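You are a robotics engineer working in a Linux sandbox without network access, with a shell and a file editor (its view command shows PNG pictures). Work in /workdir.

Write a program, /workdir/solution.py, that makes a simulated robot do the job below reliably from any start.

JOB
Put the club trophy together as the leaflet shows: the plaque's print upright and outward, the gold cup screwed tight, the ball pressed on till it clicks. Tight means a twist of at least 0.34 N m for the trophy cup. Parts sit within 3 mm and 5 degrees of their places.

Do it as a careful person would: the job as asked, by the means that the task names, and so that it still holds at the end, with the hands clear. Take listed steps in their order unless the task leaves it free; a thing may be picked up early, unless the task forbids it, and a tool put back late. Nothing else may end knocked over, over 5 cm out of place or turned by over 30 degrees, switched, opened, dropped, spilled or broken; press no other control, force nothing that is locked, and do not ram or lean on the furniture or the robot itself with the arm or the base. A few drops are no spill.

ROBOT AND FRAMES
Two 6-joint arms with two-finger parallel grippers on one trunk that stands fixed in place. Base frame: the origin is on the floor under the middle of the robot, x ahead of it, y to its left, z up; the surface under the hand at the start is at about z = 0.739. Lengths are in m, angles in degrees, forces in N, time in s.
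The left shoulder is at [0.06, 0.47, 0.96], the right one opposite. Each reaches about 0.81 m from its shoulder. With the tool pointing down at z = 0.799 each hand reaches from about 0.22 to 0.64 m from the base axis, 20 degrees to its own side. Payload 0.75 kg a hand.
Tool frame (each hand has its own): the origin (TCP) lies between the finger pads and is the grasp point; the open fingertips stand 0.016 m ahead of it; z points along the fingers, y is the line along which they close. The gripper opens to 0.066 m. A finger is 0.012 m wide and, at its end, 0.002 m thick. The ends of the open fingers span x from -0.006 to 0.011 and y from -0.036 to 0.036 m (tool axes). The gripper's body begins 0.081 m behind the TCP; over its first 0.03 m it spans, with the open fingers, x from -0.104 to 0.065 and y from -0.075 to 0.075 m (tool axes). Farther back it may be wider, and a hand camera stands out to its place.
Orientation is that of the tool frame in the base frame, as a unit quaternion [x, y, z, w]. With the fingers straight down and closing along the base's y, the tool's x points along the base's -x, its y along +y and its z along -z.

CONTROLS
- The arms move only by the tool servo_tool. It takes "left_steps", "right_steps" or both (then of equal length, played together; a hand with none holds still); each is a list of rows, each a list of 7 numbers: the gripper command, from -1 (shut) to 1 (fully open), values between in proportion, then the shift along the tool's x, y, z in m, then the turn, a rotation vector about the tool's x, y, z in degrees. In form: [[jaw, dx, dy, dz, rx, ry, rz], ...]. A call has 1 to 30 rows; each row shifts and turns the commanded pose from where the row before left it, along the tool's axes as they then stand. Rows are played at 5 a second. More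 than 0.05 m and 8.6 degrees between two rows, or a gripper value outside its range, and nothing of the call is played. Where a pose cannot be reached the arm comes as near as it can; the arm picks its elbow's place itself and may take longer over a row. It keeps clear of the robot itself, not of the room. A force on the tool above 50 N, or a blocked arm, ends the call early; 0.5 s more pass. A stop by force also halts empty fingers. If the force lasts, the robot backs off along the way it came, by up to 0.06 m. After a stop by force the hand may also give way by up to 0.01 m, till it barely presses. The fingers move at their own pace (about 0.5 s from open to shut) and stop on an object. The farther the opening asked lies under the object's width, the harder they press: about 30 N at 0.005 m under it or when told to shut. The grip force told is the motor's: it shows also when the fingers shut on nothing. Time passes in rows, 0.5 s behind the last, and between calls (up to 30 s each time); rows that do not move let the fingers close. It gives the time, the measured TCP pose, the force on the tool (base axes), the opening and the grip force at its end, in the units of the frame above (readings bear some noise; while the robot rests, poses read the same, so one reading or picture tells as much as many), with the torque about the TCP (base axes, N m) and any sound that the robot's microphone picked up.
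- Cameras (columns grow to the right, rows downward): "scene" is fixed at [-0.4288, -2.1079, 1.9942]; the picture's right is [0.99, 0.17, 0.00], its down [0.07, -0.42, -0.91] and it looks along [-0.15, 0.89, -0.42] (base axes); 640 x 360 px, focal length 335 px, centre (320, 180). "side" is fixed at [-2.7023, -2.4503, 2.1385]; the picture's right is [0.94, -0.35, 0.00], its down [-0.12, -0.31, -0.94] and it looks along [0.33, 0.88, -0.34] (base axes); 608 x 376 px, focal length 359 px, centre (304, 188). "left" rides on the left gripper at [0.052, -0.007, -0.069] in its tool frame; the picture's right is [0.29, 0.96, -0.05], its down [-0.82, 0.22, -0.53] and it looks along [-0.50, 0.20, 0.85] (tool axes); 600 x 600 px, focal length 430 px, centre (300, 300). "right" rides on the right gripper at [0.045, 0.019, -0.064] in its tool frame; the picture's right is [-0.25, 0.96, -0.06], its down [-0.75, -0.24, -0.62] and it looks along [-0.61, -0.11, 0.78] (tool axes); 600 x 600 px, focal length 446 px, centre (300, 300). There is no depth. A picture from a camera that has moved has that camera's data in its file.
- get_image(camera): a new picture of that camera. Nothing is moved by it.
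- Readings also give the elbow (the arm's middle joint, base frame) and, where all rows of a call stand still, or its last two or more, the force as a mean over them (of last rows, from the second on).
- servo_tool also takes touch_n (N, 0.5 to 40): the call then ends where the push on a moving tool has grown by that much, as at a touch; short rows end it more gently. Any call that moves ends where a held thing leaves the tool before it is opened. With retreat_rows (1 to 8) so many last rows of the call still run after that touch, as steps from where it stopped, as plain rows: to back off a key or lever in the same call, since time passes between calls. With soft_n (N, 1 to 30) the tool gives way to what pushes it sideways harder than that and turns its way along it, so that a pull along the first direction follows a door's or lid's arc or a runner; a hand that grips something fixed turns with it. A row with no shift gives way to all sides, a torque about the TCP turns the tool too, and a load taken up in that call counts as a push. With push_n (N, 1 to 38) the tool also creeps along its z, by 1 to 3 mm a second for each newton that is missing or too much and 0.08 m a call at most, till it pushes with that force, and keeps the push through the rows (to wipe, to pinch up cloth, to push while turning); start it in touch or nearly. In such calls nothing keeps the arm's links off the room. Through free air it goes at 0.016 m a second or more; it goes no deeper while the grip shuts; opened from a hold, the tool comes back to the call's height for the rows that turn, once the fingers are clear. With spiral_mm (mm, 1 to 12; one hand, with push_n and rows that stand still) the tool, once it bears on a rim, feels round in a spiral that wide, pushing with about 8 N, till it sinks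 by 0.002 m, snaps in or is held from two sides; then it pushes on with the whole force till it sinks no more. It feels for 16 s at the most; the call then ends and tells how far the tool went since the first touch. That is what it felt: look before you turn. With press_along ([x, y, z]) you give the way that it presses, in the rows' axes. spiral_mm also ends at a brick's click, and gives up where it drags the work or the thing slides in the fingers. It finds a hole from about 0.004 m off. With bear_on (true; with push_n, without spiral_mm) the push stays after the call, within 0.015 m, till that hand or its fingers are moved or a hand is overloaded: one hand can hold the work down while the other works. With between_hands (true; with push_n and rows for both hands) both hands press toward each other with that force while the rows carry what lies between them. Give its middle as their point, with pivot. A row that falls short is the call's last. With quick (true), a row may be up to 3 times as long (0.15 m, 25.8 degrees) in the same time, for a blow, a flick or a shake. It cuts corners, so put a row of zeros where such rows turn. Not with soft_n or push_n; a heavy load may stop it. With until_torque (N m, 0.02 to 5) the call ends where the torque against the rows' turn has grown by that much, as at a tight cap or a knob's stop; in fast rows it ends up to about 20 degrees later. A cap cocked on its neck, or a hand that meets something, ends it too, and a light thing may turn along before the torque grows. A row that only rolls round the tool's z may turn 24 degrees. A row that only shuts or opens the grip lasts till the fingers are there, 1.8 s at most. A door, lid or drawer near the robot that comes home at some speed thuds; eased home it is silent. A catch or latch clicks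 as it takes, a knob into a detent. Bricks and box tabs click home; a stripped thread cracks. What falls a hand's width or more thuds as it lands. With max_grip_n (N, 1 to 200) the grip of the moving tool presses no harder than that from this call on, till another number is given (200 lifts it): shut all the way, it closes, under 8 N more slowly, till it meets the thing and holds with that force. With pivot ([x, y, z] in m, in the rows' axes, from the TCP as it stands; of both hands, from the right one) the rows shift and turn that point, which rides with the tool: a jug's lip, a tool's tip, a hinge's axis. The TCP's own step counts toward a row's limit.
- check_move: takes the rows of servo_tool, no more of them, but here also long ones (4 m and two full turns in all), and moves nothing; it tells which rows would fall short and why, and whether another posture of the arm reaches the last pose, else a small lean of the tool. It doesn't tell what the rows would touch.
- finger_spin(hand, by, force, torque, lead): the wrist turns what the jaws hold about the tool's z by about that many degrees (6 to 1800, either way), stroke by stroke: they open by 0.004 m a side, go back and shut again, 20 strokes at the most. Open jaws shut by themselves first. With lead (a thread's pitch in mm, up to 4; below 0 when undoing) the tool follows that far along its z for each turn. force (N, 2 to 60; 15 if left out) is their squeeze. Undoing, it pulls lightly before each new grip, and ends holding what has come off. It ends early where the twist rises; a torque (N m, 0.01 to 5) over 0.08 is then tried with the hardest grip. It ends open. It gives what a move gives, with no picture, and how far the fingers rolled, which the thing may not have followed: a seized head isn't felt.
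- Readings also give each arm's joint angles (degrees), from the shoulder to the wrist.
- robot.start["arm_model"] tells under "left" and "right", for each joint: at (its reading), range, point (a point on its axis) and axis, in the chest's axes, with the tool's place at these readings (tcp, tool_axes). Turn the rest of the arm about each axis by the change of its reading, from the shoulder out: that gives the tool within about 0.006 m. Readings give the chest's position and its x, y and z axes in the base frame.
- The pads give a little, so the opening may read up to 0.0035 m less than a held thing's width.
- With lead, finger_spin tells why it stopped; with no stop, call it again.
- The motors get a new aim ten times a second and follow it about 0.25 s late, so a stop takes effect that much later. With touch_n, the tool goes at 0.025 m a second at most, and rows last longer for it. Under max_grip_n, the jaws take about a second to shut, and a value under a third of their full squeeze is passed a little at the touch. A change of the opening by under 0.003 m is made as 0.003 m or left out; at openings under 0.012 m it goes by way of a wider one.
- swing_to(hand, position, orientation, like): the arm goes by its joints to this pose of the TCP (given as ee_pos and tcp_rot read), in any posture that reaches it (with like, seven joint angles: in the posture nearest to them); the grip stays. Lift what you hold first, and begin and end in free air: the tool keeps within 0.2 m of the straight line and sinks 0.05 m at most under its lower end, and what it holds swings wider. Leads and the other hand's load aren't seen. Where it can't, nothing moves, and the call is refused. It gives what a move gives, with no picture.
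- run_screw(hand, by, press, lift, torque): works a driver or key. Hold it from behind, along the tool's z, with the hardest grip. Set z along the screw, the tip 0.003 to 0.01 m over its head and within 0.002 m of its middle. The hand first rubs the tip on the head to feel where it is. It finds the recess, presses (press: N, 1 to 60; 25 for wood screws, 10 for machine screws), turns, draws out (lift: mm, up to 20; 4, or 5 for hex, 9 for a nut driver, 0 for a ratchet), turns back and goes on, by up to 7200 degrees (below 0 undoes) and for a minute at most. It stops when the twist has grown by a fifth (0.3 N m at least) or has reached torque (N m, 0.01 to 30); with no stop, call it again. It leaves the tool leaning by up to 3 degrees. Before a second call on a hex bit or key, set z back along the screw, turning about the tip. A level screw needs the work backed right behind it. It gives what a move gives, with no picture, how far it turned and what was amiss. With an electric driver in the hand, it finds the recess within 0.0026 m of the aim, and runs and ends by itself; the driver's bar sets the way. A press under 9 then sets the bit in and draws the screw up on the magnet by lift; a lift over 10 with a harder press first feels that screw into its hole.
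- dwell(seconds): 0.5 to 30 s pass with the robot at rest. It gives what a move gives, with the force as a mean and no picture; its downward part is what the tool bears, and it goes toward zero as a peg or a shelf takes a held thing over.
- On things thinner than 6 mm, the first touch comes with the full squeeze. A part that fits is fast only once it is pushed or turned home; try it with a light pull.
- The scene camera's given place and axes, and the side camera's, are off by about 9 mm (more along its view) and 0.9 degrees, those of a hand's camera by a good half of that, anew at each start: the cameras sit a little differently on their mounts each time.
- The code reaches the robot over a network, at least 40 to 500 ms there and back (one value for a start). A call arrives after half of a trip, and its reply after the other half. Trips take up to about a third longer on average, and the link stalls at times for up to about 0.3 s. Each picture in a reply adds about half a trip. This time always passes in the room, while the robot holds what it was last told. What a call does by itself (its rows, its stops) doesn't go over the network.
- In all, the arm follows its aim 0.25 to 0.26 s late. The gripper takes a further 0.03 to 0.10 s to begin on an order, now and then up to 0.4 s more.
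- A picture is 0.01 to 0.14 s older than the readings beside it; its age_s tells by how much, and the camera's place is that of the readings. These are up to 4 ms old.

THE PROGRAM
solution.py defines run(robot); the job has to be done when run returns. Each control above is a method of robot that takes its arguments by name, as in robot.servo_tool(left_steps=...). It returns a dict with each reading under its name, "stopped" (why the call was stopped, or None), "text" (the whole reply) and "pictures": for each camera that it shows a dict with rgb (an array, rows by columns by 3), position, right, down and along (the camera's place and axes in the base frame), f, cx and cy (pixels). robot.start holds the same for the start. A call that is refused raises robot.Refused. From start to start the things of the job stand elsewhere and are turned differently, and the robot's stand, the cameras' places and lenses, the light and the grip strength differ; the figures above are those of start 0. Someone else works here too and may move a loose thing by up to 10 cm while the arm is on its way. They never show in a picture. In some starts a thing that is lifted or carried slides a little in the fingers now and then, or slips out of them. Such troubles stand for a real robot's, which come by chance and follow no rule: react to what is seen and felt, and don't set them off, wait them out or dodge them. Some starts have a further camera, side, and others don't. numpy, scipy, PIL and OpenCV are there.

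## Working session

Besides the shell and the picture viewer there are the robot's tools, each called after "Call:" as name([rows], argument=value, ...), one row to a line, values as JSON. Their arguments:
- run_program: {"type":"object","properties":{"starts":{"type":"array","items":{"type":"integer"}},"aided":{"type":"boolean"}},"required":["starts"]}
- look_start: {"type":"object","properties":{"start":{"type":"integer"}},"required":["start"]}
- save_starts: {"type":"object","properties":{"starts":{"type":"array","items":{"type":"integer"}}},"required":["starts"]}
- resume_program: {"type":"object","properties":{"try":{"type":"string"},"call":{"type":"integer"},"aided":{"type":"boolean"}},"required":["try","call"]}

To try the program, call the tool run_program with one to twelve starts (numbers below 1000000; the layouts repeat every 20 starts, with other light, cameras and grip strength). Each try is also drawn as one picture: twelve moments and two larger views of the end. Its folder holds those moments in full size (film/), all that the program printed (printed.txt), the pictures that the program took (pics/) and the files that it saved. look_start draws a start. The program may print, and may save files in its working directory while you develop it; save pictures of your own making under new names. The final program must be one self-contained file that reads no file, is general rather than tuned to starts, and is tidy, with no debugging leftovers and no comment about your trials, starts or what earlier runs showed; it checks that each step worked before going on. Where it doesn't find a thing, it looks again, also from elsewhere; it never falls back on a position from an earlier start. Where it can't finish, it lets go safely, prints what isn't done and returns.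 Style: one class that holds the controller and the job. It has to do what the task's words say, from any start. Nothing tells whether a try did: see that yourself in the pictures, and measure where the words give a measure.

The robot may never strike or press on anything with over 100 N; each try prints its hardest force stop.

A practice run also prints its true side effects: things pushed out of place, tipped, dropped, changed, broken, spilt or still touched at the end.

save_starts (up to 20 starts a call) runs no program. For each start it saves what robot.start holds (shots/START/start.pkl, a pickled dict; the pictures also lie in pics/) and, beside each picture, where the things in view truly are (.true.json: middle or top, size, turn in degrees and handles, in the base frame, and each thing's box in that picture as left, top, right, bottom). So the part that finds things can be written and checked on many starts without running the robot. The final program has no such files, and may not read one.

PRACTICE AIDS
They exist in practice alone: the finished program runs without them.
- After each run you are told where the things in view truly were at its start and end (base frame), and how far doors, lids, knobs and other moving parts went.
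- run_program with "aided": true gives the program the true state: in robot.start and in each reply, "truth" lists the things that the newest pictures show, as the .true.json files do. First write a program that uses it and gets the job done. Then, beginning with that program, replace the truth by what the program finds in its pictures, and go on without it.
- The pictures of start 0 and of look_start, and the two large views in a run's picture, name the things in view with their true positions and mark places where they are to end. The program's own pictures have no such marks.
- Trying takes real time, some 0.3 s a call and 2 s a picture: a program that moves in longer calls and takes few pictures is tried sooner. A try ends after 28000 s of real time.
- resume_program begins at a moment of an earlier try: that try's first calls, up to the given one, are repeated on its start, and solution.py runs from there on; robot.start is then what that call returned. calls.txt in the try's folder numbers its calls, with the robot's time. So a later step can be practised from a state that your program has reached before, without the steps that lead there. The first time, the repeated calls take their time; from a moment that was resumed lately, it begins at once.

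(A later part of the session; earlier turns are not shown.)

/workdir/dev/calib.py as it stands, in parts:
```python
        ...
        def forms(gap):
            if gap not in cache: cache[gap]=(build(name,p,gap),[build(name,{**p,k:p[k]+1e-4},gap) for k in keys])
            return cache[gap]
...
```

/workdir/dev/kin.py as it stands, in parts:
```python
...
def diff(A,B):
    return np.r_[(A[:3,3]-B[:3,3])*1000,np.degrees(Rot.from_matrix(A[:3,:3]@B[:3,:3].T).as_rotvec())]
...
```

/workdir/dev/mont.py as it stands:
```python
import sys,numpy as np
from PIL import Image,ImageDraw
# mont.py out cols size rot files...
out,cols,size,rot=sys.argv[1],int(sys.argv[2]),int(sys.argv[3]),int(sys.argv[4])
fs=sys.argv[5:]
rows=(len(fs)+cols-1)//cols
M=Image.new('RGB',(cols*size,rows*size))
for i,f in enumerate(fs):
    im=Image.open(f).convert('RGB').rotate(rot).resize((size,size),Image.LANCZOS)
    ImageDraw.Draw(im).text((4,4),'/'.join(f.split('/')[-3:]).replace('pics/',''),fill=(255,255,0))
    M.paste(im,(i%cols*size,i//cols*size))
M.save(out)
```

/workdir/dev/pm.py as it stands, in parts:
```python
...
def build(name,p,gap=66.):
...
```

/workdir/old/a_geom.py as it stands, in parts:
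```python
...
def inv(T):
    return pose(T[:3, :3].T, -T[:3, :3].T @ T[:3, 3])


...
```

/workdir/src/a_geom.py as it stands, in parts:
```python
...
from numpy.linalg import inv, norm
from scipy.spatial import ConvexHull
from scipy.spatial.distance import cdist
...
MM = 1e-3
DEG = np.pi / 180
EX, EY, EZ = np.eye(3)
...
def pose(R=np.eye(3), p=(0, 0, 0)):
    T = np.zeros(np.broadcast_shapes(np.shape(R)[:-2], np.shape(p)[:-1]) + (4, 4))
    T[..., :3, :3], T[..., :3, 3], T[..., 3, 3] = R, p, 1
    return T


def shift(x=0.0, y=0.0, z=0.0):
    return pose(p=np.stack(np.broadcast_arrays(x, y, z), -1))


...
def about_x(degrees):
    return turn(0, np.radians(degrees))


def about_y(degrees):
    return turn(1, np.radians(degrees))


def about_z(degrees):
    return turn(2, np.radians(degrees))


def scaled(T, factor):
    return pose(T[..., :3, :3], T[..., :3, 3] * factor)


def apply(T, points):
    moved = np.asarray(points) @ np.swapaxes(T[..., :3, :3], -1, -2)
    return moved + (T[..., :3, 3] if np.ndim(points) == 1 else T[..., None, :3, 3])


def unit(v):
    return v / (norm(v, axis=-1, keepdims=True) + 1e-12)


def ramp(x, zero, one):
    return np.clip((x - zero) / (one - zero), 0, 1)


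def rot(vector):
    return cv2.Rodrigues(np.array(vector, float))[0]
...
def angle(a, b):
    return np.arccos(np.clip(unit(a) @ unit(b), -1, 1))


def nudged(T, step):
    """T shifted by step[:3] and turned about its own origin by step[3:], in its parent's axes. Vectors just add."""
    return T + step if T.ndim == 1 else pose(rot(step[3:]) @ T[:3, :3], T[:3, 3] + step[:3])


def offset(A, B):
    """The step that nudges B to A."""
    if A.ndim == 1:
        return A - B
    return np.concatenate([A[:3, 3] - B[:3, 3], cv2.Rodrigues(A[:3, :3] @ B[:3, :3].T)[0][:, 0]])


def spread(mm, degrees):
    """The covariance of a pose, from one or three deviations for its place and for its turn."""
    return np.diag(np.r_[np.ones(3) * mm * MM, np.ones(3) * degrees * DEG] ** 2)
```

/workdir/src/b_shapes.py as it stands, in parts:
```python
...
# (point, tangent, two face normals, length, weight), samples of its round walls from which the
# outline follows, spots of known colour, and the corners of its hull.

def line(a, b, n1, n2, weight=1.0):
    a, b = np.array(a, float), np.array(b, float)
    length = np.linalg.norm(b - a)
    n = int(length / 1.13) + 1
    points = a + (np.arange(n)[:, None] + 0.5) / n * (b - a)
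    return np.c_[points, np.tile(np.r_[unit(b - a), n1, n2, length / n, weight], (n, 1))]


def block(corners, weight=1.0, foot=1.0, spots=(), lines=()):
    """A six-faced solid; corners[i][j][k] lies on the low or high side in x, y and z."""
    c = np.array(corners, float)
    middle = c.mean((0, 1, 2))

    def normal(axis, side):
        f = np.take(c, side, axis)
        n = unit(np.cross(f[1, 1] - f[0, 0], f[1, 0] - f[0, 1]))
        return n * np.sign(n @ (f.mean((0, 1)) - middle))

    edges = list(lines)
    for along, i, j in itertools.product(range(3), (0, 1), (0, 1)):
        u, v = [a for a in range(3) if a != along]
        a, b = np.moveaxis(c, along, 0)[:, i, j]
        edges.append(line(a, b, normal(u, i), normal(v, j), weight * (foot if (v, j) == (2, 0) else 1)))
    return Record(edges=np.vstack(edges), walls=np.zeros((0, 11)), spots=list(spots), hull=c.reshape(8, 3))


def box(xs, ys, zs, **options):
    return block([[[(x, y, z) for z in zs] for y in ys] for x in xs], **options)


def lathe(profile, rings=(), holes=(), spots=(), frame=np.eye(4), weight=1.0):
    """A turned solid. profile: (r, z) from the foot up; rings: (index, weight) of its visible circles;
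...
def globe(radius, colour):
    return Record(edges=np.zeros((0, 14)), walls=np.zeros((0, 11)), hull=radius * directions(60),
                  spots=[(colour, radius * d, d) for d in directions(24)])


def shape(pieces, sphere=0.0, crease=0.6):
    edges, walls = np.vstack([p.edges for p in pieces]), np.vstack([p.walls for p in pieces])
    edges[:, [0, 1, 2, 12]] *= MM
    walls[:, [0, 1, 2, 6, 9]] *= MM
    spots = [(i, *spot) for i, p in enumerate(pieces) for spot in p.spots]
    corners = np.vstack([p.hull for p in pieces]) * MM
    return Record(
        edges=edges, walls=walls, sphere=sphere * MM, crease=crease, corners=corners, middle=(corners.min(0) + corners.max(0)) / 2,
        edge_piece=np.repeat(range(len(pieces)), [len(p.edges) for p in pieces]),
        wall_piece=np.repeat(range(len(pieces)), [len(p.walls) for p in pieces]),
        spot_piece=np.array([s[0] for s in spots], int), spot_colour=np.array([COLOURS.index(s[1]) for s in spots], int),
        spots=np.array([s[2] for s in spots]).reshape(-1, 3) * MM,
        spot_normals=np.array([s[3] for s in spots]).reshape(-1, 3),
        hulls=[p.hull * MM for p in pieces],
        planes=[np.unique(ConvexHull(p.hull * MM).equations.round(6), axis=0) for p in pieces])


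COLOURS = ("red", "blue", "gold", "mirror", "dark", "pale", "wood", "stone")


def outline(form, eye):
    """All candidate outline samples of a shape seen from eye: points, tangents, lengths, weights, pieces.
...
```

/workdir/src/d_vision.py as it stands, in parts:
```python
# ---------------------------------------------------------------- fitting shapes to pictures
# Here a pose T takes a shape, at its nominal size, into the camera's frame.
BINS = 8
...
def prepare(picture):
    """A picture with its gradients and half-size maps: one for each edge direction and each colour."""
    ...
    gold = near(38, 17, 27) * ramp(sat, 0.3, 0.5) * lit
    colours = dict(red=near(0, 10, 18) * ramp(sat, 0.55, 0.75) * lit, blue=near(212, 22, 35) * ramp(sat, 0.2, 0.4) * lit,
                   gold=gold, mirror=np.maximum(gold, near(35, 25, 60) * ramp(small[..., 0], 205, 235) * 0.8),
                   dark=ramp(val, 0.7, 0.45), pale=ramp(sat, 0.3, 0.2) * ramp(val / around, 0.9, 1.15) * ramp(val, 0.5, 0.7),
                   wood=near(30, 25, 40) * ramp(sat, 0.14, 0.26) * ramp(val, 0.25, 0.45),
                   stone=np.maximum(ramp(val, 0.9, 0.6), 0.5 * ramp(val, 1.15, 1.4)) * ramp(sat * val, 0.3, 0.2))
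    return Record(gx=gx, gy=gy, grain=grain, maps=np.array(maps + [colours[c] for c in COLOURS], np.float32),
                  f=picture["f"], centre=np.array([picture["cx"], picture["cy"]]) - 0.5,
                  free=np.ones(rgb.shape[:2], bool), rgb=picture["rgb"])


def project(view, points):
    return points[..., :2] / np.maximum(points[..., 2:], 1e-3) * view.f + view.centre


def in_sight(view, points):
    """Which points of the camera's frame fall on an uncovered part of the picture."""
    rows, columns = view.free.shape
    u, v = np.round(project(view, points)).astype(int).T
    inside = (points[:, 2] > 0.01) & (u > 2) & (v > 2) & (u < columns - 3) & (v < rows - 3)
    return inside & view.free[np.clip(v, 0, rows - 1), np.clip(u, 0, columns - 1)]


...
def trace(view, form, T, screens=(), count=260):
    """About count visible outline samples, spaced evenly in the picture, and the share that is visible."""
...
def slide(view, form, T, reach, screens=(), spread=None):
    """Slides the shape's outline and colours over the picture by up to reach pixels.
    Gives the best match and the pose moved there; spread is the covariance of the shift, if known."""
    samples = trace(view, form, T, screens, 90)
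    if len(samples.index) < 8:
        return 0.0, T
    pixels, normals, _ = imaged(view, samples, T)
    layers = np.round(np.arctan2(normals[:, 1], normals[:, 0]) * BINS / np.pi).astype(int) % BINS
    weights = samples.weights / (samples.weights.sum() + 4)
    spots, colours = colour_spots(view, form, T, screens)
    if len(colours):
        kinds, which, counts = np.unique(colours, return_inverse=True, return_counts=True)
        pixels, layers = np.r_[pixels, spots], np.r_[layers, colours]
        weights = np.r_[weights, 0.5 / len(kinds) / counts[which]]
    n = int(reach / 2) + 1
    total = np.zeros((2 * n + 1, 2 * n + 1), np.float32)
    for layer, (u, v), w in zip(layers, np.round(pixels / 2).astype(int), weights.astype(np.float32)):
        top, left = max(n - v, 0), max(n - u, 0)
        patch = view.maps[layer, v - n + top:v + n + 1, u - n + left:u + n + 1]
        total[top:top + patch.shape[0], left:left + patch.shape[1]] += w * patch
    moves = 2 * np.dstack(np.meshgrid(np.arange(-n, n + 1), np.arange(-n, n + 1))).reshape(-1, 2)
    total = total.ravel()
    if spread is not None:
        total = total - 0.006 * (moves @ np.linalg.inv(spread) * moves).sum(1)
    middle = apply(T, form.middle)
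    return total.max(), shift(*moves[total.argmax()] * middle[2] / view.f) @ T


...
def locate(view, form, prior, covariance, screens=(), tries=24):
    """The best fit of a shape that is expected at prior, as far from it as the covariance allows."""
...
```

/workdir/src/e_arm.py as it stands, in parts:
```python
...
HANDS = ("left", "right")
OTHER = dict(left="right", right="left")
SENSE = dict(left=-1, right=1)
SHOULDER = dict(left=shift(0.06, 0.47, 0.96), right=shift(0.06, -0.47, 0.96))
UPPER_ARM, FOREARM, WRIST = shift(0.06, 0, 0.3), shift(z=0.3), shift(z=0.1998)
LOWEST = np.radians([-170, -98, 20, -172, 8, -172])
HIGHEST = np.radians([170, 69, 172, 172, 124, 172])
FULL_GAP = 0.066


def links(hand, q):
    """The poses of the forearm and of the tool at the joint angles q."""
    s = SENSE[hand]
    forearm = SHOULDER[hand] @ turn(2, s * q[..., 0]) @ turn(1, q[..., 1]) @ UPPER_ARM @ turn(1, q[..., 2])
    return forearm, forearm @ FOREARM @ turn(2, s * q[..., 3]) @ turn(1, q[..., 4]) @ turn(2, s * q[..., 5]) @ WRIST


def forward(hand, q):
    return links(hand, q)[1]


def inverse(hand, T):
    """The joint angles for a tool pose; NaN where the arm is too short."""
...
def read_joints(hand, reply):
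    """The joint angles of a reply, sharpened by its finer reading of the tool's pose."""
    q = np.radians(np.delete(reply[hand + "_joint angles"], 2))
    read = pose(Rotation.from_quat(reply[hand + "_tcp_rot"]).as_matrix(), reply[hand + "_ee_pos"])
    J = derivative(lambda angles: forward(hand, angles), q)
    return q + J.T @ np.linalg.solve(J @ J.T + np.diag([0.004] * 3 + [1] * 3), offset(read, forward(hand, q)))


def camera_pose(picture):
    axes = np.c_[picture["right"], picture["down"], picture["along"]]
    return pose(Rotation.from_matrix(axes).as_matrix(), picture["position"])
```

View /tmp/m.png

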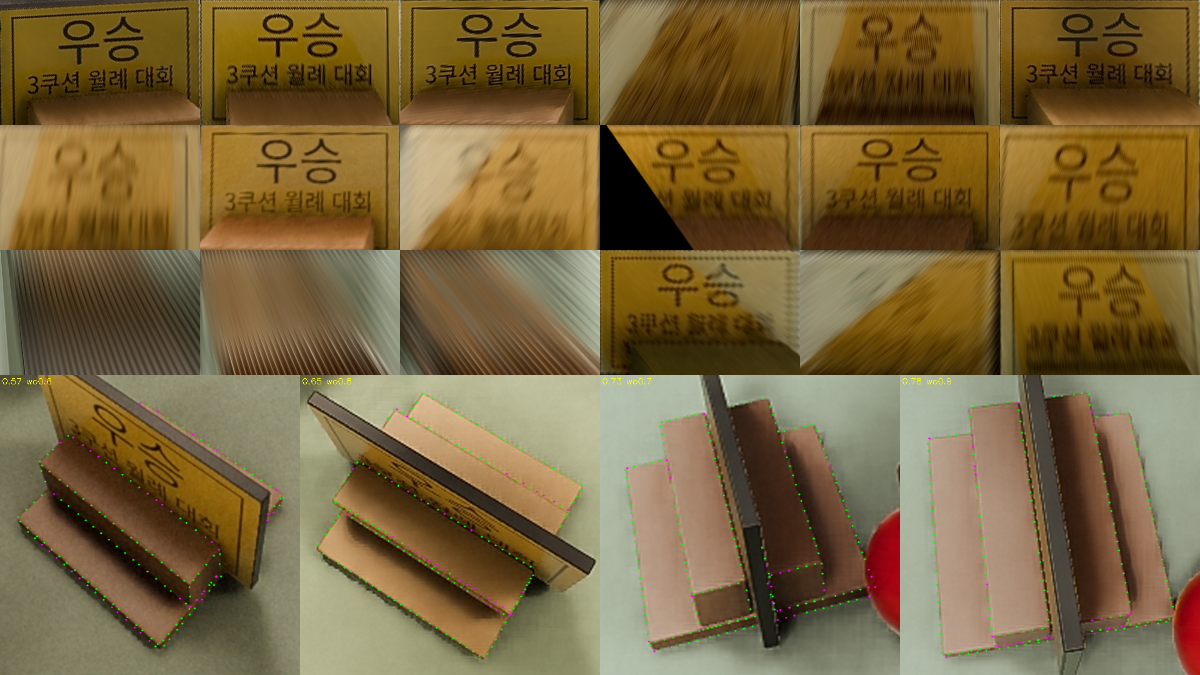

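```bash
cd /workdir && python - <<'E'
import re
s=open('old/b_shapes.py').read()
s=s.replace('''COLOURS = ("red", "blue", "gold", "mirror", "dark", "pale", "wood", "stone")


''','')
s=s.replace('''corners of its hull.

def line''','''corners of its hull.

COLOURS = ("red", "blue", "gold", "mirror", "dark", "pale", "wood", "stone")


def line''')
s=s.replace('''    return Record(
        edges=edges, walls=walls, sphere=sphere * MM, crease=crease, corners=corners, middle=(corners.min(0) + corners.max(0)) / 2,
''','''    middle, half = (corners.min(0) + corners.max(0)) / 2, np.ptp(corners, axis=0) / 2
    return Record(
        edges=edges, walls=walls, sphere=sphere * MM, crease=crease, corners=corners, middle=middle, half=half,
        radius=norm(corners - middle, axis=1).max(),
''')
s=s.replace("        hulls=[p.hull * MM for p in pieces],\n","").replace('np.linalg.norm','norm')
s+='''

def distance_to(form, points, reach):
    """How far the points lie outside the shape; exact only up to about reach."""
    result = (np.abs(points - form.middle) - form.half).max(-1)
    near = result < reach
    result[near] = np.min([(points[near] @ p[:, :3].T + p[:, 3]).max(1) for p in form.planes], axis=0)
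    return result
'''
open('src/b_shapes.py','w').write(s)
s=open('old/d_vision.py').read()
s=s.replace('''def ramp(x, zero, one):
    return np.clip((x - zero) / (one - zero), 0, 1)


''','').replace('np.linalg.norm','norm').replace('np.linalg.inv','inv').replace('spread','scatter')
s=s.replace("free=np.ones(rgb.shape[:2], bool), rgb","rgb")
s=s.replace('''fall on an uncovered part of the picture."""
    rows, columns = view.free.shape
    u, v = np.round(project(view, points)).astype(int).T
    inside = (points[:, 2] > 0.01) & (u > 2) & (v > 2) & (u < columns - 3) & (v < rows - 3)
    return inside & view.free[np.clip(v, 0, rows - 1), np.clip(u, 0, columns - 1)]''','''fall on the picture."""
    rows, columns = view.rgb.shape[:2]
    u, v = project(view, points).T
    return (points[:, 2] > 0.01) & (u > 3) & (v > 3) & (u < columns - 4) & (v < rows - 4)''')
open('src/d_vision.py','w').write(s)
E
cat > src/c_parts.py <<'E'
# ---------------------------------------------------------------- the kit
# Nominal sizes in mm. The kit's true size is one factor that is estimated along with the poses.

BLOCK_TOP, BLOCK_FRONT, ROD_Y, ROD_TOP = 39.4, -57.7, -14.1, 123.0
SOCKETS = (shift(-36.7, 28.1, 67.6) @ about_y(22), shift(36.7, 46.2, 67.6) @ about_y(-22))


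def base_shape():
    rod, front = shift(y=ROD_Y), BLOCK_FRONT - 9.5
    pieces = [
        box((-64.7, 64.7), (BLOCK_FRONT, -BLOCK_FRONT), (0, BLOCK_TOP), foot=0.4,
            spots=[("stone", (x, y, BLOCK_TOP), EZ) for x in (-55, -25, 25, 55) for y in (-48, -15, 15)]),
        lathe([(12.2, BLOCK_TOP), (10.7, 46.7)], [(0, 1.5), (1, 1.5)], spots=[("mirror", 7, 46.7, 0, 1)], frame=rod),
        lathe([(2.9, 46.7), (2.9, ROD_TOP - 1), (1.9, ROD_TOP)], [(2, 1)], frame=rod),
        box((-42, 42), (front, BLOCK_FRONT), (1.9, 5), weight=0.7)]
    pieces += [lathe([(8.35, -27), (8.35, 0)], [(1, 2)], [(5.3, -1.4, -0.7, 0.7)],
                     [("gold", 8.35, -12, 1, 0), ("mirror", 6.5, 0, 0, 1)], socket, weight=2) for socket in SOCKETS]
    for side in (-1, 1):
        pieces.append(box(sorted((36.8 * side, 44.8 * side)), (front, front + 1.2), (1.9, 39.2),
                          spots=[("gold", (40 * side, front, z), -EY) for z in (12, 30)]))
        pieces.append(box(sorted((40.9 * side, 44.8 * side)), (front + 0.4, BLOCK_FRONT), (1.9, 39.2),
                          spots=[("mirror", (42.5 * side, front + 4.5, 39.2), EZ)]))
    return shape(pieces)


def column_shape():
    return shape([lathe([(20, 0.7), (20, 3.5), (20, 8), (20, 52), (20, 56.5), (20, 60), (19.3, 60.6)],
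                        [(0, 0.4), (1, 1), (2, 1.5), (3, 1.5), (4, 1.5), (5, 1)],
                        [(13.2, 58.5, -0.7, 0.7), (14.5, 60.6, 0, 1)],
                        [("blue", 20, 20, 1, 0), ("blue", 20, 42, 1, 0), ("blue", 16.5, 60, 0, 1), ("dark", 7, 58, 0, 1)])])


def disc_shape():
    return shape([lathe([(27, 1), (27, 10.8), (25.6, 12.2)], [(0, 0.4), (1, 1)], [(3.4, 10.5, -0.7, 0.7), (5, 12.2, 0, 1)],
                        [("pale", 12, 12, 0, 1), ("pale", 22, 12, 0, 1), ("dark", 1, 10.5, 0, 1)])])


def cup_shape():
    return shape([
        lathe([(7.1, 23), (12.7, 26), (20.8, 33), (24.3, 42), (25.3, 51), (26, 60.3)], [(5, 1)],
              [(4.3, 58.7, -0.7, 0.7), (5.7, 60.3, 0, 1)],
              [("mirror", 12, 60, 0, 1), ("mirror", 22, 60, 0, 1), ("gold", 24, 44, 1, -0.2)]),
        lathe([(7.1, 12.8), (7.1, 23)]),
        lathe([(17.9, 0), (17.9, 3.6), (7.1, 12.8)], [(0, 1), (1, 0.7)], spots=[("gold", 13, 7, 0.7, 0.7)])])


def peg_piece():
    return lathe([(2.8, -27.9), (3.85, -26.8), (3.85, -16.6)], [(0, 2), (2, 1)], weight=3,
                 spots=[("mirror", 3.85, -20, 1, 0), ("mirror", 3.85, -25, 1, 0), ("mirror", 1.5, -27.9, 0, -1)])


def plaque_shape():
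    spots = [(colour, (x, 2 * side, z), side * EY) for colour, side in (("mirror", -1), ("dark", 1))
             for x in (-32, -22, 22, 32) for z in (8, 28, 40)]
    return shape([box((-40, 40), (-2, 2), (0, 50), spots=spots + [("dark", (x, 0, 50), EZ) for x in (-30, -10, 10, 30)])])


def cue_shape():
    return shape([lathe([(4.65, 0), (4.6, 73.5), (4.5, 77.2), (3, 162), (2.9, 168), (2.85, 170)],
                        [(0, 2), (1, 3), (2, 1), (3, 2), (4, 2), (5, 3)],
                        spots=[("dark", 4.6, 45, 1, 0), ("dark", 4.6, 62, 1, 0), ("wood", 4.2, 95, 1, 0),
                               ("wood", 3.6, 130, 1, 0), ("blue", 1, 170, 0, 1)])])


def stand_shape():
    plate = box((-30, 30), (-30, 30), (0, 4.2), foot=0.5,
                spots=[("wood", (x, y, 4.2), EZ) for x in (-22, 0, 22) for y in (-24, 24)])
    return shape([plate] + [box((-30, 30), sorted((3.1 * side, 16.3 * side)), (4.2, 20.2), foot=0.3,
                                spots=[("wood", (x, 10 * side, 20.2), EZ) for x in (-22, 0, 22)]) for side in (-1, 1)])


def rack_shape():
    holes = [lathe([(5.6, 0), (5.6, 1)], holes=[(5.6, 27.7, 0, 1)], frame=shift(x)).edges for x in (-55, 0, 55)]
    return shape([box((-85, 85), (-22.5, 22.5), (0, 27.7), foot=0.5, lines=holes,
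                      spots=[("wood", (x, y, 27.7), EZ) for x in (-75, -28, 28, 75) for y in (-14, 14)])])


def finger_piece(side, gap, back, front, **options):
    """A length of finger between two sections, each given as (z, lowest x, highest x, inner y, outer y)."""
    return block([[[(s[i], side * (gap / MM / 2 + s[j]), s[0]) for s in (back, front)] for j in (3, 4)] for i in (1, 2)],
                 **options)


def fingertip_shape(gap):
    return shape([finger_piece(side, gap, (-15, -15.5, 13.2, 3.3, 15.4), (16.2, -4.5, 5.6, 0.1, 1.8), foot=0,
                               spots=[("dark", (x, side * gap / MM / 2, z), -side * EY) for x, z in ((0, 10), (0, 3), (7, -8))])
                  for side in (-1, 1)], crease=0)


def gripper_shape(gap, whole):
    """What hides things: the fingers, a little enlarged, and if whole also the rest of the hand."""
    pieces = [finger_piece(side, gap, (-60, -33, 25.5, 6.5, 37), (17, -5.3, 6.3, -0.6, 2.4)) for side in (-1, 1)]
    if whole:
        pieces += [box((-30, 30), (-75, 75), (-112, -62)), box((-104, 65), (-28, 28), (-135, -81)),
                   box((35, 65), (-28, 28), (-81, -55)), box((-32, 32), (-32, 32), (-230, -110))]
    return shape(pieces)


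def turned(step, *postures, arc=360):
    """The postures, each at every step of degrees about the vertical."""
    return np.concatenate([about_z(np.arange(0, arc, step)) @ scaled(p, MM) for p in postures or [pose()]])


def kind(form, colour, rests, fallen=None, support=0.58, **handling):
    """colour shows somewhere on it; rests and fallen are its poses on a table; support is what a true fit reaches."""
    return Record(form=form, colour=colour, rests=rests, fallen=fallen, support=support, **handling)


UPRIGHT = pose()[None]
GLOBE, PEG = shape([globe(17, "red")], sphere=17), shape([peg_piece()])
CUE = kind(cue_shape(), "wood", UPRIGHT[:0], turned(6, shift(-85, 0, 4.7) @ about_y(90.5)), 0.52)
KINDS = {
    "ball": kind(shape([globe(17, "red"), peg_piece()], sphere=17), "red", shift(z=17 * MM)[None]),
    "column": kind(column_shape(), "blue", UPRIGHT, turned(12, shift(-30, 0, 20) @ about_y(90), arc=180), 0.5),
    "cup": kind(cup_shape(), "gold", UPRIGHT, turned(12, shift(-30, 0, 17.7) @ about_y(81))),
    "disc": kind(disc_shape(), "pale", UPRIGHT, support=0.5),
    "rack": kind(rack_shape(), "wood", turned(6, about_z(180), arc=180)),
    "plaque": kind(plaque_shape(), "gold", turned(8, shift(z=5)),
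                   turned(8, shift(0, -25, 2) @ about_x(-90), shift(0, 25, 2) @ about_x(90), arc=180)),
    "stand": kind(stand_shape(), "wood", turned(8, arc=180), support=0.5),
    "base": kind(base_shape(), "gold", turned(6), support=0.5),
    "first cue": CUE,
    "second cue": CUE}
E
cat > src/f_belief.py <<'E'
class TrophyBuilder:
    """The controller and the job."""

    def __init__(self, robot):
        self.robot = robot
        self.reply = robot.start
        self.joints = {hand: read_joints(hand, self.reply) for hand in HANDS}
        self.aims = dict(self.joints)
        self.jaws = dict.fromkeys(HANDS, FULL_GAP)
        self.lag_trim = {hand: np.zeros((2, 6)) for hand in HANDS}
        self.forms = {name: k.form for name, k in KINDS.items()}
        self.random = np.random.default_rng(1)
        self.eyes = []
        self.done = []

        blocks = {"size": (np.zeros(1), np.diag([0.05 ** 2])), "table": (np.array([0.739]), np.diag([0.008 ** 2]))}
        for hand in HANDS:
            mount = inv(forward(hand, self.joints[hand])) @ camera_pose(self.reply["pictures"][hand])
            blocks[hand, "zeros"] = np.zeros(6), np.diag(np.radians([1, 1.5, 2, 3, 3, 3]) ** 2)
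            blocks[hand, "play"] = np.zeros(6), PLAY
            blocks[hand, "mount"] = mount, spread(4.5, 0.45)
        blocks.update({name: (pose(), spread(0, 0)) for name in KINDS})
        ends = np.cumsum([len(c) for _, c in blocks.values()])
        self.slots = {key: slice(end - len(c), end) for (key, (_, c)), end in zip(blocks.items(), ends)}
        self.state = {key: value for key, (value, _) in blocks.items()}
        self.cov = block_diag(*[c for _, c in blocks.values()])
        self.parent = {}
        for hand in HANDS:
            self.assume(lambda: (self.tool(hand) - forward(hand, self.joints[hand]))[:3, 3], [7 * MM] * 3)

    # ------------------------------------------------------------ belief
    # One Kalman filter holds the kit's size, the table's height, the errors of both arms and cameras,
    # and the pose of each thing in its parent: the room, a hand or another thing.

    @property
    def size(self):
        return np.exp(self.state["size"][0])

    @property
    def table(self):
        return self.state["table"][0]

    def gap(self, hand):
        return self.reply[hand + "_finger_gap"]

    def held(self, hand):
        return next((name for name, parent in self.parent.items() if parent == hand), None)

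    def tool(self, hand, q=None):
        q = self.joints[hand] if q is None else q
        return forward(hand, q + self.state[hand, "zeros"]) @ nudged(pose(), self.state[hand, "play"])

    def solve(self, hand, T):
        """The readings at which the tool truly is at T."""
        return inverse(hand, T @ inv(nudged(pose(), self.state[hand, "play"]))) - self.state[hand, "zeros"]

    def place(self, name):
        if name == "room":
            return pose()
        return self.tool(name) if name in HANDS else self.place(self.parent[name]) @ self.state[name]

    def middle(self, name):
        return apply(self.place(name), self.forms[name].middle * self.size)

    def sensitivity(self, function):
        """The value of a function of the belief, and its derivative by the state."""
        here = function()
        H = np.zeros((len(offset(here, here)), len(self.cov)))

        def slope(key, step):
            kept, self.state[key] = self.state[key], nudged(self.state[key], 1e-4 * step)
            there, self.state[key] = function(), kept
            return offset(there, here) / 1e-4

        for key, slot in self.slots.items():
            n = slot.stop - slot.start
            if slope(key, np.sqrt(np.arange(n) + 2)).any():
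                H[:, slot] = np.transpose([slope(key, step) for step in np.eye(n)])
        return here, H

    def fuse(self, H, information, gradient):
        cross = self.cov @ H.T
        gain = cross @ inv(np.eye(len(H)) + information @ H @ cross)
        self.cov = self.cov - gain @ information @ cross.T
        self.cov = (self.cov + self.cov.T) / 2
        step = gain @ gradient
        self.state = {key: nudged(self.state[key], step[slot]) for key, slot in self.slots.items()}

    def assume(self, function, deviations):
        """Takes in that a function of the belief is zero, within the deviations."""
        miss, H = self.sensitivity(function)
        information = np.diag(np.power(deviations, -2.0))
        self.fuse(H, information, -information @ miss)

    def loosen(self, name, covariance, pivot=None):
        """Allows that a thing has moved; the covariance is given at pivot, a pose in its parent, or at the thing."""
        T = self.state[name]
        pivot = T if pivot is None else pivot
        B = block_diag(pivot[:3, :3], pivot[:3, :3])
        B[:3, 3:] = np.cross(pivot[:3, :3].T, (T - pivot)[:3, 3]).T
        self.cov[self.slots[name], self.slots[name]] += B @ covariance @ B.T

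    def suppose(self, name, T, covariance, parent="room"):
        self.state[name], self.parent[name] = T, parent
        self.cov[self.slots[name]] = self.cov[:, self.slots[name]] = 0
        self.loosen(name, covariance, pose(p=T[:3, 3]))

    def attach(self, name, parent):
        self.state[name], H = self.sensitivity(lambda: inv(self.place(parent)) @ self.place(name))
        self.parent[name] = parent
        change = np.eye(len(self.cov))
        change[self.slots[name]] = H
        self.cov = change @ self.cov @ change.T

    def assume_resting(self, name, rest):
        """Takes in that a thing lies on the table as in rest, whatever its place and heading."""
        def miss():
            T = self.place(name)
            return np.r_[T[2, 3] - self.table - rest[2, 3] * self.size, T[:2, :3] @ rest[2, :3]]

        lean = dict(ball=90, plaque=2).get(name, 0.15 if rest[2, 2] > 0.99 else 2)
        self.assume(miss, [0.4 * MM, lean * DEG, lean * DEG])

    def belief(self):
        return copy.deepcopy((self.state, self.cov, self.parent))

    def believe(self, belief):
        self.state, self.cov, self.parent = copy.deepcopy(belief)

    def note(self, reply):
        """Takes in a reply. The play of an arm is forgotten as it moves."""
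        self.reply = reply
        for hand in HANDS:
            q, slot = read_joints(hand, reply), self.slots[hand, "play"]
            kept = np.exp(-np.sqrt(norm(q - self.joints[hand]) / 1.5))
            self.joints[hand] = q
            self.state[hand, "play"] = kept * self.state[hand, "play"]
            self.cov[slot] *= kept
            self.cov[:, slot] *= kept
            self.cov[slot, slot] += (1 - kept ** 2) * PLAY
E
sed -i 's/^from scipy.spatial import ConvexHull/from scipy.linalg import block_diag\nfrom scipy.spatial import ConvexHull/' src/a_geom.py
cat >> src/e_arm.py <<'E'


def strain(q):
    """How awkward a posture is: 0 well inside the joints' ranges, infinite outside."""
    spare = np.minimum(q - LOWEST, HIGHEST - q)
    return np.where((spare > 0).all(-1), 2 * (ramp(spare, COMFORT, 0) ** 2).sum(-1), np.inf)


def hand_spheres(gap, eye):
    """Spheres (x, y, z, radius) that fill a hand with its camera at eye."""
    finger = [(x, y, z, r) for xs, y, z, r in (
        ((-3, 1, 5), 1.3, 13.5, 2.8), ((-5, 1, 7), 3.3, 7, 4), ((-6, 6), 5.5, -1, 5.5), ((-8, 7), 8.5, -12, 8),
        ((-10, 8), 12.5, -27, 12), ((-10, 8), 18, -46, 17), ((0,), 24, -68, 24)) for x in xs]
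    spheres = [(x, side * (gap / MM / 2 + y), z, r) for side in (-1, 1) for x, y, z, r in finger]
    spheres += [(0, y, -95, 32) for y in (-55, -20, 20, 55)]
    spheres += [(-50, 0, -110, 34), (-82, 0, -108, 34), (*eye / MM, 23), (42, eye[1] / MM, -98, 28),
                (0, 0, -135, 44), (0, 0, -170, 40), (0, 0, -200, 46)]
    return np.array(spheres) * MM


def resample(hand, corners, stride, twist):
    """A path through joint postures in steps of at most stride (m) and twist (rad) of the tool."""
    path = []
    for a, b in zip(corners, corners[1:]):
        T = forward(hand, np.linspace(a, b, 5))
        moves = norm(np.reshape([offset(B, A) for A, B in zip(T, T[1:])], (4, 2, 3)), axis=2)
        count = max(4 * (moves / (stride, twist)).max(), np.abs(b - a).max() / twist)
        path.extend(np.linspace(a, b, int(count) + 2)[1:])
    return np.array(path)
E
python - <<'E'
s=open('/workdir/src/e_arm.py').read()
s=s.replace("FULL_GAP = 0.066\n","""COMFORT = np.radians([20, 10, 25, 25, 18, 25])
PLAY = spread(0.7, 0.15)
FULL_GAP = 0.066
""")
open('/workdir/src/e_arm.py','w').write(s)
E
cat > src/g_seeing.py <<'E'
    # ------------------------------------------------------------ seeing

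    def photograph(self, hand, picture=None):
        view = prepare(picture or self.robot.get_image(camera=hand)["pictures"][hand])
        view.hand, view.joints = hand, dict(self.joints)
        view.grippers = {h: gripper_shape(self.gap(h), whole=h != hand) for h in HANDS}
        return view

    def camera(self, view):
        return self.tool(view.hand, view.joints[view.hand]) @ self.state[view.hand, "mount"]

    def in_view(self, view, T):
        """The pose in the camera's frame at which a nominal shape looks as the true thing does at T."""
        return scaled(inv(self.camera(view)) @ T, 1 / self.size)

    def screens(self, view, name):
        """The shapes that may hide a thing, with their poses in the view."""
        shrink = pose(np.eye(3) / self.size) @ inv(self.camera(view))
        others = [(view.grippers[hand], shrink @ self.tool(hand, view.joints[hand])) for hand in HANDS]
        others += [(self.forms[other], self.in_view(view, self.place(other))) for other in self.parent if other != name]
        target = apply(shrink, self.middle(name))

        def extent(form, middle):
            return np.arcsin(form.radius / norm(middle)) if form.radius < norm(middle) else np.pi

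        return [(form, T) for form, T in others if angle(apply(T, form.middle), target)
                < extent(form, apply(T, form.middle)) + extent(self.forms[name], target) + 0.05]

    @staticmethod
    def testimony(fit, expected, noise):
        """Information and gradient of a fit at the expected pose, weakened by the shape's and the view's own errors."""
        depth = np.r_[0.004 * fit.pose[:3, 3], 0, 0, 0]
        weaken = inv(np.eye(6) + fit.information @ (noise + np.outer(depth, depth)))
        information = weaken @ fit.information
        return information, weaken @ fit.gradient - information @ offset(expected, fit.pose)

    def calibrate_camera(self, view):
        """Finds where the camera sits from the fingertips in its picture."""
        expected, H = self.sensitivity(lambda: inv(self.state[view.hand, "mount"]))
        fit = locate(view, fingertip_shape(self.gap(view.hand)), expected, 1.3 * H @ self.cov @ H.T, tries=48)
        found = bool(fit) and fit.support > 0.7
        if found:
            self.fuse(H, *self.testimony(fit, expected, spread(0.4, 0.2)))
        return found

    def unsettle(self, name, amount=1.0):
        """Allows for the moves that a thing can make unnoticed where it is."""
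        if self.parent[name] in HANDS:
            self.loosen(name, amount ** 2 * spread((3, 0.5, 3), (2, 8, 4)), shift(z=0.008))
        elif self.parent[name] != "room":
            self.loosen(name, amount ** 2 * spread((1.5, 1.5, 4), 3))
        else:
            lean = 20 if name == "ball" else 3 if name == "plaque" or KINDS[name] is CUE else 0.1
            self.loosen(name, amount ** 2 * spread((5, 5, 0.1), (lean, lean, max(lean, 5))), pose(p=self.state[name][:3, 3]))

    def measure(self, view, name, stale=False):
        """Fits a thing to a picture and takes the fit in. Gives the share of the thing that was seen,
        or, negative, the share that should have been seen and wasn't."""
        form, screens = self.forms[name], self.screens(view, name)
        expected, H = self.sensitivity(lambda: self.in_view(view, self.place(name)))
        samples = trace(view, form, expected, screens)
        if samples.share < 0.15 or len(samples.index) < 25:
            return 0.0
        kept = self.cov.copy()
        self.unsettle(name)
        wide, self.cov = H @ self.cov @ H.T + spread(1.5, 1), kept
        tight = H @ self.cov @ H.T
        fits = []
        for covariance, tries in ((tight + wide / 16, 6), (wide, 30)):
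            fit = locate(view, form, expected, covariance, screens, tries)
            fits += [fit] if fit and convincing(fit, KINDS[name].support) else []
            if fits and fit and fit.support > KINDS[name].support + 0.1:
                break
        if not fits:
            return -samples.share
        fit = max(fits, key=merit)
        noise = spread(0.15, 0.3) + (stale or name in ("rack", "stand")) * spread(0.8, 0.3)
        information, gradient = self.testimony(fit, expected, noise)
        relief = [gradient @ c @ inv(np.eye(6) + information @ c) @ gradient for c in (tight, wide)]
        if relief[1] - relief[0] > 30:
            self.unsettle(name)
            self.cov[self.slots[view.hand, "play"], self.slots[view.hand, "play"]] += PLAY
        self.fuse(H, information, gradient)
        return fit.share

    def look(self, hand, *names):
        """Takes a picture and measures the named things in it, or all that are known."""
        view = self.photograph(hand)
        view.seen = {name: self.measure(view, name) for name in names or list(self.parent) if name in self.parent}
        return view

    def sightings(self, view, name, rests):
        """Scores and poses of where a picture may show a thing that lies on the table in one of the rests."""
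        form, camera, found = self.forms[name], self.camera(view), []
        rests = shift(z=self.table) @ scaled(rests, self.size)
        colour = cv2.blur(view.maps[BINS + COLOURS.index(KINDS[name].colour)], (2, 2))
        away = 2 * cv2.distanceTransform((colour < 0.4).astype(np.uint8), cv2.DIST_L2, 3)
        fingers = [(view.grippers[view.hand], pose(np.eye(3) / self.size) @ inv(self.state[view.hand, "mount"]))]

        def along(ray, rest):
            ray, middle = camera[:3, :3] @ unit(ray), apply(rest, form.middle * self.size)
            return shift(*(camera[:3, 3] - middle + ray * (middle[2] - camera[2, 3]) / min(ray[2], -0.01))[:2]) @ rest

        def slid(T, reach, screens=()):
            score, moved = slide(view, form, scaled(inv(camera) @ T, 1 / self.size), reach, screens)
            return score, along(apply(moved, form.middle), T)

        for v, u in itertools.product(*[range(50, n, 100) for n in view.rgb.shape[:2]]):
            ray = np.r_[((u, v) - view.centre) / view.f, 1]
            distance = norm((along(ray, rests[0]) - camera)[:3, 3])
            if distance < 0.65 and away[v // 2, u // 2] < 70 + 0.5 * view.f * form.radius / distance:
                best = sorted((slid(along(ray, rest), 56) for rest in rests), key=lambda s: -s[0])
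                found += [slid(T, 10, fingers) for _, T in best[:4]]
        return found

    def search(self, name, views, rests):
        """Looks for a thing all over these pictures. It counts as found if more than one of them shows it."""
        self.parent.pop(name, None)
        found = sorted(((score, T, view) for view in views for score, T in self.sightings(view, name, rests)),
                       key=lambda s: -s[0])
        before, tried, best = self.belief(), [], (1.1, self.belief())
        for _, T, source in found:
            if any(norm(offset(T, other) / np.repeat([0.03, 0.4], 3)) < 1 for other in tried):
                continue
            tried.append(T)
            self.suppose(name, T, spread(20, 6))
            self.assume_resting(name, scaled(shift(z=-self.table) @ T, 1 / self.size))
            evidence = self.measure(source, name, stale=True)
            if evidence > 0:
                evidence += sum(self.measure(view, name, stale=True) for view in views if view is not source)
            if evidence > best[0]:
                best = evidence, self.belief()
            self.believe(before)
            if evidence > 1.7 or len(tried) == 8:
                break
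        self.believe(best[1])
        return name in self.parent
E
cat >> src/d_vision.py <<'E'


def convincing(fit, support):
    return fit.support > support and np.mean(list(fit.colours.values()) or [1]) > 0.3
E
cat > src/h_moving.py <<'E'
    # ------------------------------------------------------------ moving

    def spheres(self, hand, q, gap, load=True):
        """Centres and radii of spheres that fill the forearm, the hand and what it holds, at each posture."""
        local, name = hand_spheres(gap, self.state[hand, "mount"][:3, 3]), self.held(hand)
        if load and name:
            form = self.forms[name]
            points = np.vstack([p[::len(p) // 24 + 1, :3] for p in (form.corners, form.edges, form.walls)])
            local = np.vstack([local, np.c_[apply(self.state[name], points * self.size), np.full(len(points), 3 * MM)]])
        forearm, tool = links(hand, q + self.state[hand, "zeros"])
        centres = np.concatenate([apply(forearm, np.outer(np.arange(6) * 0.05, EZ)), apply(tool, local[:, :3])], -2)
        return centres, np.r_[np.full(6, 0.048), local[:, 3]]

    def clearance(self, hand, q, gap=None, ignore=()):
        """The free room round the arm at each posture, as far as it is under some centimetres."""
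        gap = max(self.gap(hand), self.jaws[hand]) if gap is None else gap
        centres, radii = self.spheres(hand, q, gap, self.held(hand) not in ignore)
        height = centres[..., 2] - self.table
        room = height + np.where(radii < 6 * MM, 10 * MM, 0) * (height > radii)
        room = np.minimum(room, centres[..., 0] + 0.02)
        for shoulder in SHOULDER.values():
            room = np.minimum(room, np.maximum(norm(centres[..., :2] - shoulder[:2, 3], axis=-1) - 0.11, height - 0.27))
        if "rack" in self.parent:
            behind = apply(inv(self.place("rack")), centres)[..., 1]
            room = np.minimum(room, np.maximum(BACKDROP - behind, height - BACKDROP_HEIGHT))
        for name, parent in self.parent.items():
            if name not in ignore and parent not in HANDS:
                local = apply(inv(self.place(name)), centres) / self.size
                room = np.minimum(room, self.size * distance_to(self.forms[name], local, radii + 0.04))
        if OTHER[hand] not in ignore:
            others, sizes = self.spheres(OTHER[hand], self.joints[OTHER[hand]], self.gap(OTHER[hand]))
            near = ((centres > others.min(0) - 0.14) & (centres < others.max(0) + 0.14)).all(-1)
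            room[near] = np.minimum(room[near], (cdist(centres[near], others) - sizes).min(1) - 0.01)
        return (room - radii).min(-1)

    def effort(self, hand, stations, gap=None, ignore=(), margin=0.012):
        """The cost of passing through the tool poses stations[0], stations[1], ...; infinite where it can't be done."""
        q = self.solve(hand, np.array(stations))
        cost = np.where(np.ptp(q, axis=0).max(-1) < 1.0, strain(q).max(0), np.inf)
        able = np.isfinite(cost)
        if able.any():
            room = self.clearance(hand, q[:, able], gap, ignore).min(0)
            cost[able] += np.where(room > 0, 4 * ramp(room, margin, 0) ** 2, np.inf)
        return cost

    def lag(self, hand, q, way):
        """By how much weight and friction keep each joint from its aim while it turns this way (-1 to 1)."""
        forearm, tool = links(hand, q)
        lever = sum(norm((T - SHOULDER[hand])[..., :2, 3], axis=-1, keepdims=True) * share
                    for T, share in ((forearm @ FOREARM, 0.8), (tool, 0.2)))
        sag = np.radians([-0.06, -0.2, -0.15, 0, 0.35, -0.08] + lever * [0, 4.2, 0, 0, 0, 0])
        friction = np.radians([0.2, 0.45, 0.3, 0.28, 0.3, 0.25] + lever * [0, 1.4, 0, 0, 0, 0])
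        return sag - way * friction + self.lag_trim[hand][0] * (1 - way) / 2 + self.lag_trim[hand][1] * (1 + way) / 2

    def anchor(self, hand):
        """Gives the arm a known aim that keeps it where it is."""
        self.aims[hand] = self.joints[hand] - self.lag(hand, self.joints[hand], 0)
        T = forward(hand, self.aims[hand])
        self.note(self.robot.swing_to(hand=hand, position=T[:3, 3].tolist(),
                                      orientation=Rotation.from_matrix(T[:3, :3]).as_quat().tolist(),
                                      like=np.insert(np.degrees(self.aims[hand]), 2, 0).tolist()))

    def command(self, hand, aims, **options):
        """Sends the arm's aim through these joint angles."""
        aims = np.vstack([self.aims[hand], resample(hand, [self.aims[hand], *aims, aims[-1]], 0.045, 8 * DEG)])
        T = forward(hand, aims)
        steps = inv(T[:-1]) @ T[1:]
        rows = np.c_[np.full(len(steps), 2 * self.jaws[hand] / FULL_GAP - 1), steps[:, :3, 3],
                     Rotation.from_matrix(steps[:, :3, :3]).as_rotvec(degrees=True)]
        for first in range(0, len(rows), 30):
            self.note(self.robot.servo_tool(**{hand + "_steps": rows[first:first + 30].tolist()}, **options))
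            self.aims[hand] = aims[:first + 31][-1]
            if self.reply["stopped"]:
                reason = self.reply["stopped"]
                self.anchor(hand)
                raise RuntimeError(f"the {hand} arm stopped: {reason}")

    def follow(self, hand, path, free=True):
        """Moves the joints along a path, aiming ahead by their lag. Moves through free air teach that lag."""
        path = np.vstack([self.joints[hand], path])
        if not np.isfinite(path).all():
            raise RuntimeError(f"the {hand} arm can't reach")
        way = np.clip(np.diff(path, axis=0) / (0.04 * DEG), -1, 1)
        self.command(hand, path - self.lag(hand, path, np.vstack([way[0], way])))
        if free:
            miss = np.clip(self.joints[hand] - path[-1], -DEG, DEG) * [0.3, 0.7, 0.3, 0.2, 0.2, 0.2]
            self.lag_trim[hand] += miss * (way[-1] == [[-1], [1]])

    def glide(self, hand, T, stride=0.008, free=True):
        """Moves the tool straight to T."""
        start = self.tool(hand)
        step = offset(T, start)
        count = int(max(norm(step[:3]) / stride, norm(step[3:]) / (4 * DEG))) + 1
        path = self.solve(hand, np.array([nudged(start, step * k / count) for k in range(count + 1)]))
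        if not np.abs(np.diff(path, axis=0)).max() < 1:
            raise RuntimeError(f"the {hand} arm can't reach")
        self.follow(hand, path[1:], free)

    def travel(self, hand, T):
        """Takes the tool to T by the shortest of some ways over and round what stands there."""
        def detours(q):
            here = self.tool(hand, q)
            inward = unit((SHOULDER[hand] - here)[:3, 3] * (1, 1, 0))
            moves = [up * EZ + back * inward for up in (0, 0.04, 0.09, 0.15, 0.24) for back in (0, 0.07, 0.16)]
            postures = self.solve(hand, pose(p=moves) @ here)
            return np.clip(postures[np.isfinite(postures).all(1)], LOWEST, HIGHEST)

        def length(corners):
            points = forward(hand, np.array(corners))[:, :3, 3]
            return norm(np.diff(points, axis=0), axis=1).sum() + 0.05 * norm(np.diff(corners, axis=0), axis=1).sum()

        start, goal = self.joints[hand], self.solve(hand, T)
        if not np.isfinite(strain(goal)):
            raise RuntimeError(f"the {hand} arm can't reach")
        ways = sorted(([start, a, b, goal] for a, b in itertools.product(detours(start), detours(goal))), key=length)
        best = np.inf, None
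        for corners in [[start, goal]] + ways:
            path = np.vstack([start, resample(hand, corners, 0.025, 6 * DEG)])
            room = self.clearance(hand, path)
            gone = np.r_[0, np.cumsum(norm(np.diff(forward(hand, path)[:, :3, 3], axis=0), axis=1))]
            wanted = np.minimum(0.03, np.minimum(room[0] + 0.25 * gone, room[-1] + 0.25 * (gone[-1] - gone)))
            if room.min() > min(room[0], room[-1], 0.012) - 0.003 and (wanted - room).max() < best[0]:
                best = (wanted - room).max(), path[1:]
            if best[0] < 0.003:
                break
        if best[1] is None:
            raise RuntimeError(f"the {hand} arm has no free way")
        self.follow(hand, best[1])

    def park(self, hand):
        T = shift(0.25, -0.38 * SENSE[hand], self.table + 0.33) @ about_y(180)
        if norm(offset(T, self.tool(hand))) > 0.06:
            self.travel(hand, T)

    def set_jaws(self, hand, gap):
        self.jaws[hand] = min(gap, FULL_GAP)
        self.command(hand, [self.aims[hand]] * 2)
E
cat >> src/c_parts.py <<'E'

# The leaflet and other tall things stand behind the rack: the arms keep out of there (m).
BACKDROP, BACKDROP_HEIGHT = 0.085, 0.28
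E
cat > dev/build.py <<'E'
# build.py [suffix files...] -> solution.py
import sys,glob
parts=[open(f).read().rstrip('\n') for f in sorted(glob.glob('/workdir/src/*.py'))+sys.argv[1:]]
out=parts[0]
for p in parts[1:]: out+=('\n\n' if p.startswith('    ') else '\n\n\n')+p
open('/workdir/solution.py','w').write(out+'\n');compile(out,'solution.py','exec');print(out.count('\n')+1,'lines')
E
cat > dev/rec.py <<'E'
import pickle,time,traceback,os
np.set_printoptions(precision=2,suppress=True,linewidth=220)
cv2.setNumThreads(1)
LOG=open('log.txt','w')
def log(*a): print(*a,file=LOG,flush=True)
class Recorder:
    def __init__(s,robot):
        s.r=robot;s.start=robot.start;s.Refused=robot.Refused;s.n=0;s.f=open('replies.pkl','wb');s.save('start',{},s.start);s.truth={}
    def save(s,name,kw,r):
        r=dict(r);r['pictures']={c:{k:v for k,v in p.items() if k!='rgb'} for c,p in r['pictures'].items()}
        pickle.dump((name,kw,r),s.f);s.f.flush()
    def __getattr__(s,name):
        def call(**kw):
            r=getattr(s.r,name)(**kw);s.n+=1;s.save(name,kw,r)
            extra=[l for l in r['text'].split('\n') if l and not l.startswith(('t:','left_','right_','chest'))]
            if extra and name!='get_image': log('  >>',s.n,name,r['stopped'],extra)
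            return r
        return call
E
cat > /tmp/t.py <<'E'
def run(robot):
    b=TrophyBuilder(Recorder(robot))
    for h in HANDS:
        log(b.calibrate_camera(b.photograph(h,robot.start['pictures'][h])));b.anchor(h)
    for h in HANDS: b.park(h)
    for h in HANDS:
        s=SENSE[h];b.photograph(h)
        for x,y,hd,t in ((.38,.40,65,10),(.25,.18,0,5),(.31,.06,25,-5),(.36,.17,-60,0)):
            b.travel(h,shift(x,-s*y,b.table+.31)@about_z(s*hd)@about_y(180+t));b.photograph(h)
        b.park(h)
E
python dev/build.py dev/rec.py /tmp/t.py
```

```text
1109 lines
```

Call:
run_program(starts=[0], aided=true)

```text
start 0: the program ran to its end; ended at 48 s after 24 calls; force stops 0; side effects: none; picture: runs/010_start0/film.png
truly, at the start (base frame, m): trophy base middle [0.543, 0.0, 0.798], turned -161.0 degrees; model cue middle [0.555, -0.18, 0.826], turned -86.0 degrees; model cue middle [0.559, -0.233, 0.826], turned -86.0 degrees; trophy column middle [0.395, 0.108, 0.768], turned 140.0 degrees; marble disc middle [0.466, 0.137, 0.745], turned 81.0 degrees; plaque middle [0.427, -0.211, 0.768], turned -86.0 degrees; trophy cup middle [0.538, 0.235, 0.768], turned 8.0 degrees; ball finial middle [0.424, -0.089, 0.753], turned 99.0 degrees
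truly, at the end (base frame, m): trophy base middle [0.543, 0.0, 0.798], turned -161.0 degrees; model cue middle [0.555, -0.18, 0.826], turned -86.0 degrees; model cue middle [0.559, -0.233, 0.826], turned -86.0 degrees; trophy column middle [0.395, 0.108, 0.768], turned 140.0 degrees; marble disc middle [0.466, 0.137, 0.745], turned 81.0 degrees; plaque middle [0.427, -0.211, 0.768], turned -86.0 degrees; trophy cup middle [0.538, 0.235, 0.768], turned 8.0 degrees
```

```bash
cd /workdir; cat runs/010_start0/log.txt; ls runs/010_start0/pics/*.png | tr '\n' ' '; python dev/mont.py /tmp/m.png 5 360 180 $(ls runs/010_start0/pics/*.png | grep -v 000_)
```

```text
True
True
  >> 3 servo_tool None ["left joints allow a turn about the tool's z of: [200.0, -150.0]"]
  >> 4 servo_tool None ["right joints allow a turn about the tool's z of: [150.0, -200.0]"]
  >> 6 servo_tool None ["left joints allow a turn about the tool's z of: [120.0, -220.0]"]
  >> 8 servo_tool None ["left joints allow a turn about the tool's z of: [230.0, -120.0]"]
  >> 10 servo_tool None ["left joints allow a turn about the tool's z of: [210.0, -140.0]"]
  >> 12 servo_tool None ["left joints allow a turn about the tool's z of: [280.0, -70.0]"]
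  >> 14 servo_tool None ["left joints allow a turn about the tool's z of: [200.0, -150.0]"]
  >> 16 servo_tool None ["right joints allow a turn about the tool's z of: [220.0, -120.0]"]
  >> 18 servo_tool None ["right joints allow a turn about the tool's z of: [120.0, -230.0]"]
  >> 20 servo_tool None ["right joints allow a turn about the tool's z of: [140.0, -210.0]"]
  >> 22 servo_tool None ["right joints allow a turn about the tool's z of: [70.0, -280.0]"]
  >> 24 servo_tool None ["right joints allow a turn about the tool's z of: [150.0, -200.0]"]
runs/010_start0/pics/000_left.png runs/010_start0/pics/000_right.png runs/010_start0/pics/000_scene.png runs/010_start0/pics/000_side.png runs/010_start0/pics/006_left.png runs/010_start0/pics/009_left.png runs/010_start0/pics/011_left.png runs/010_start0/pics/014_left.png runs/010_start0/pics/016_left.png runs/010_start0/pics/019_right.png runs/010_start0/pics/021_right.png runs/010_start0/pics/024_right.png runs/010_start0/pics/026_right.png runs/010_start0/pics/029_right.png 
```

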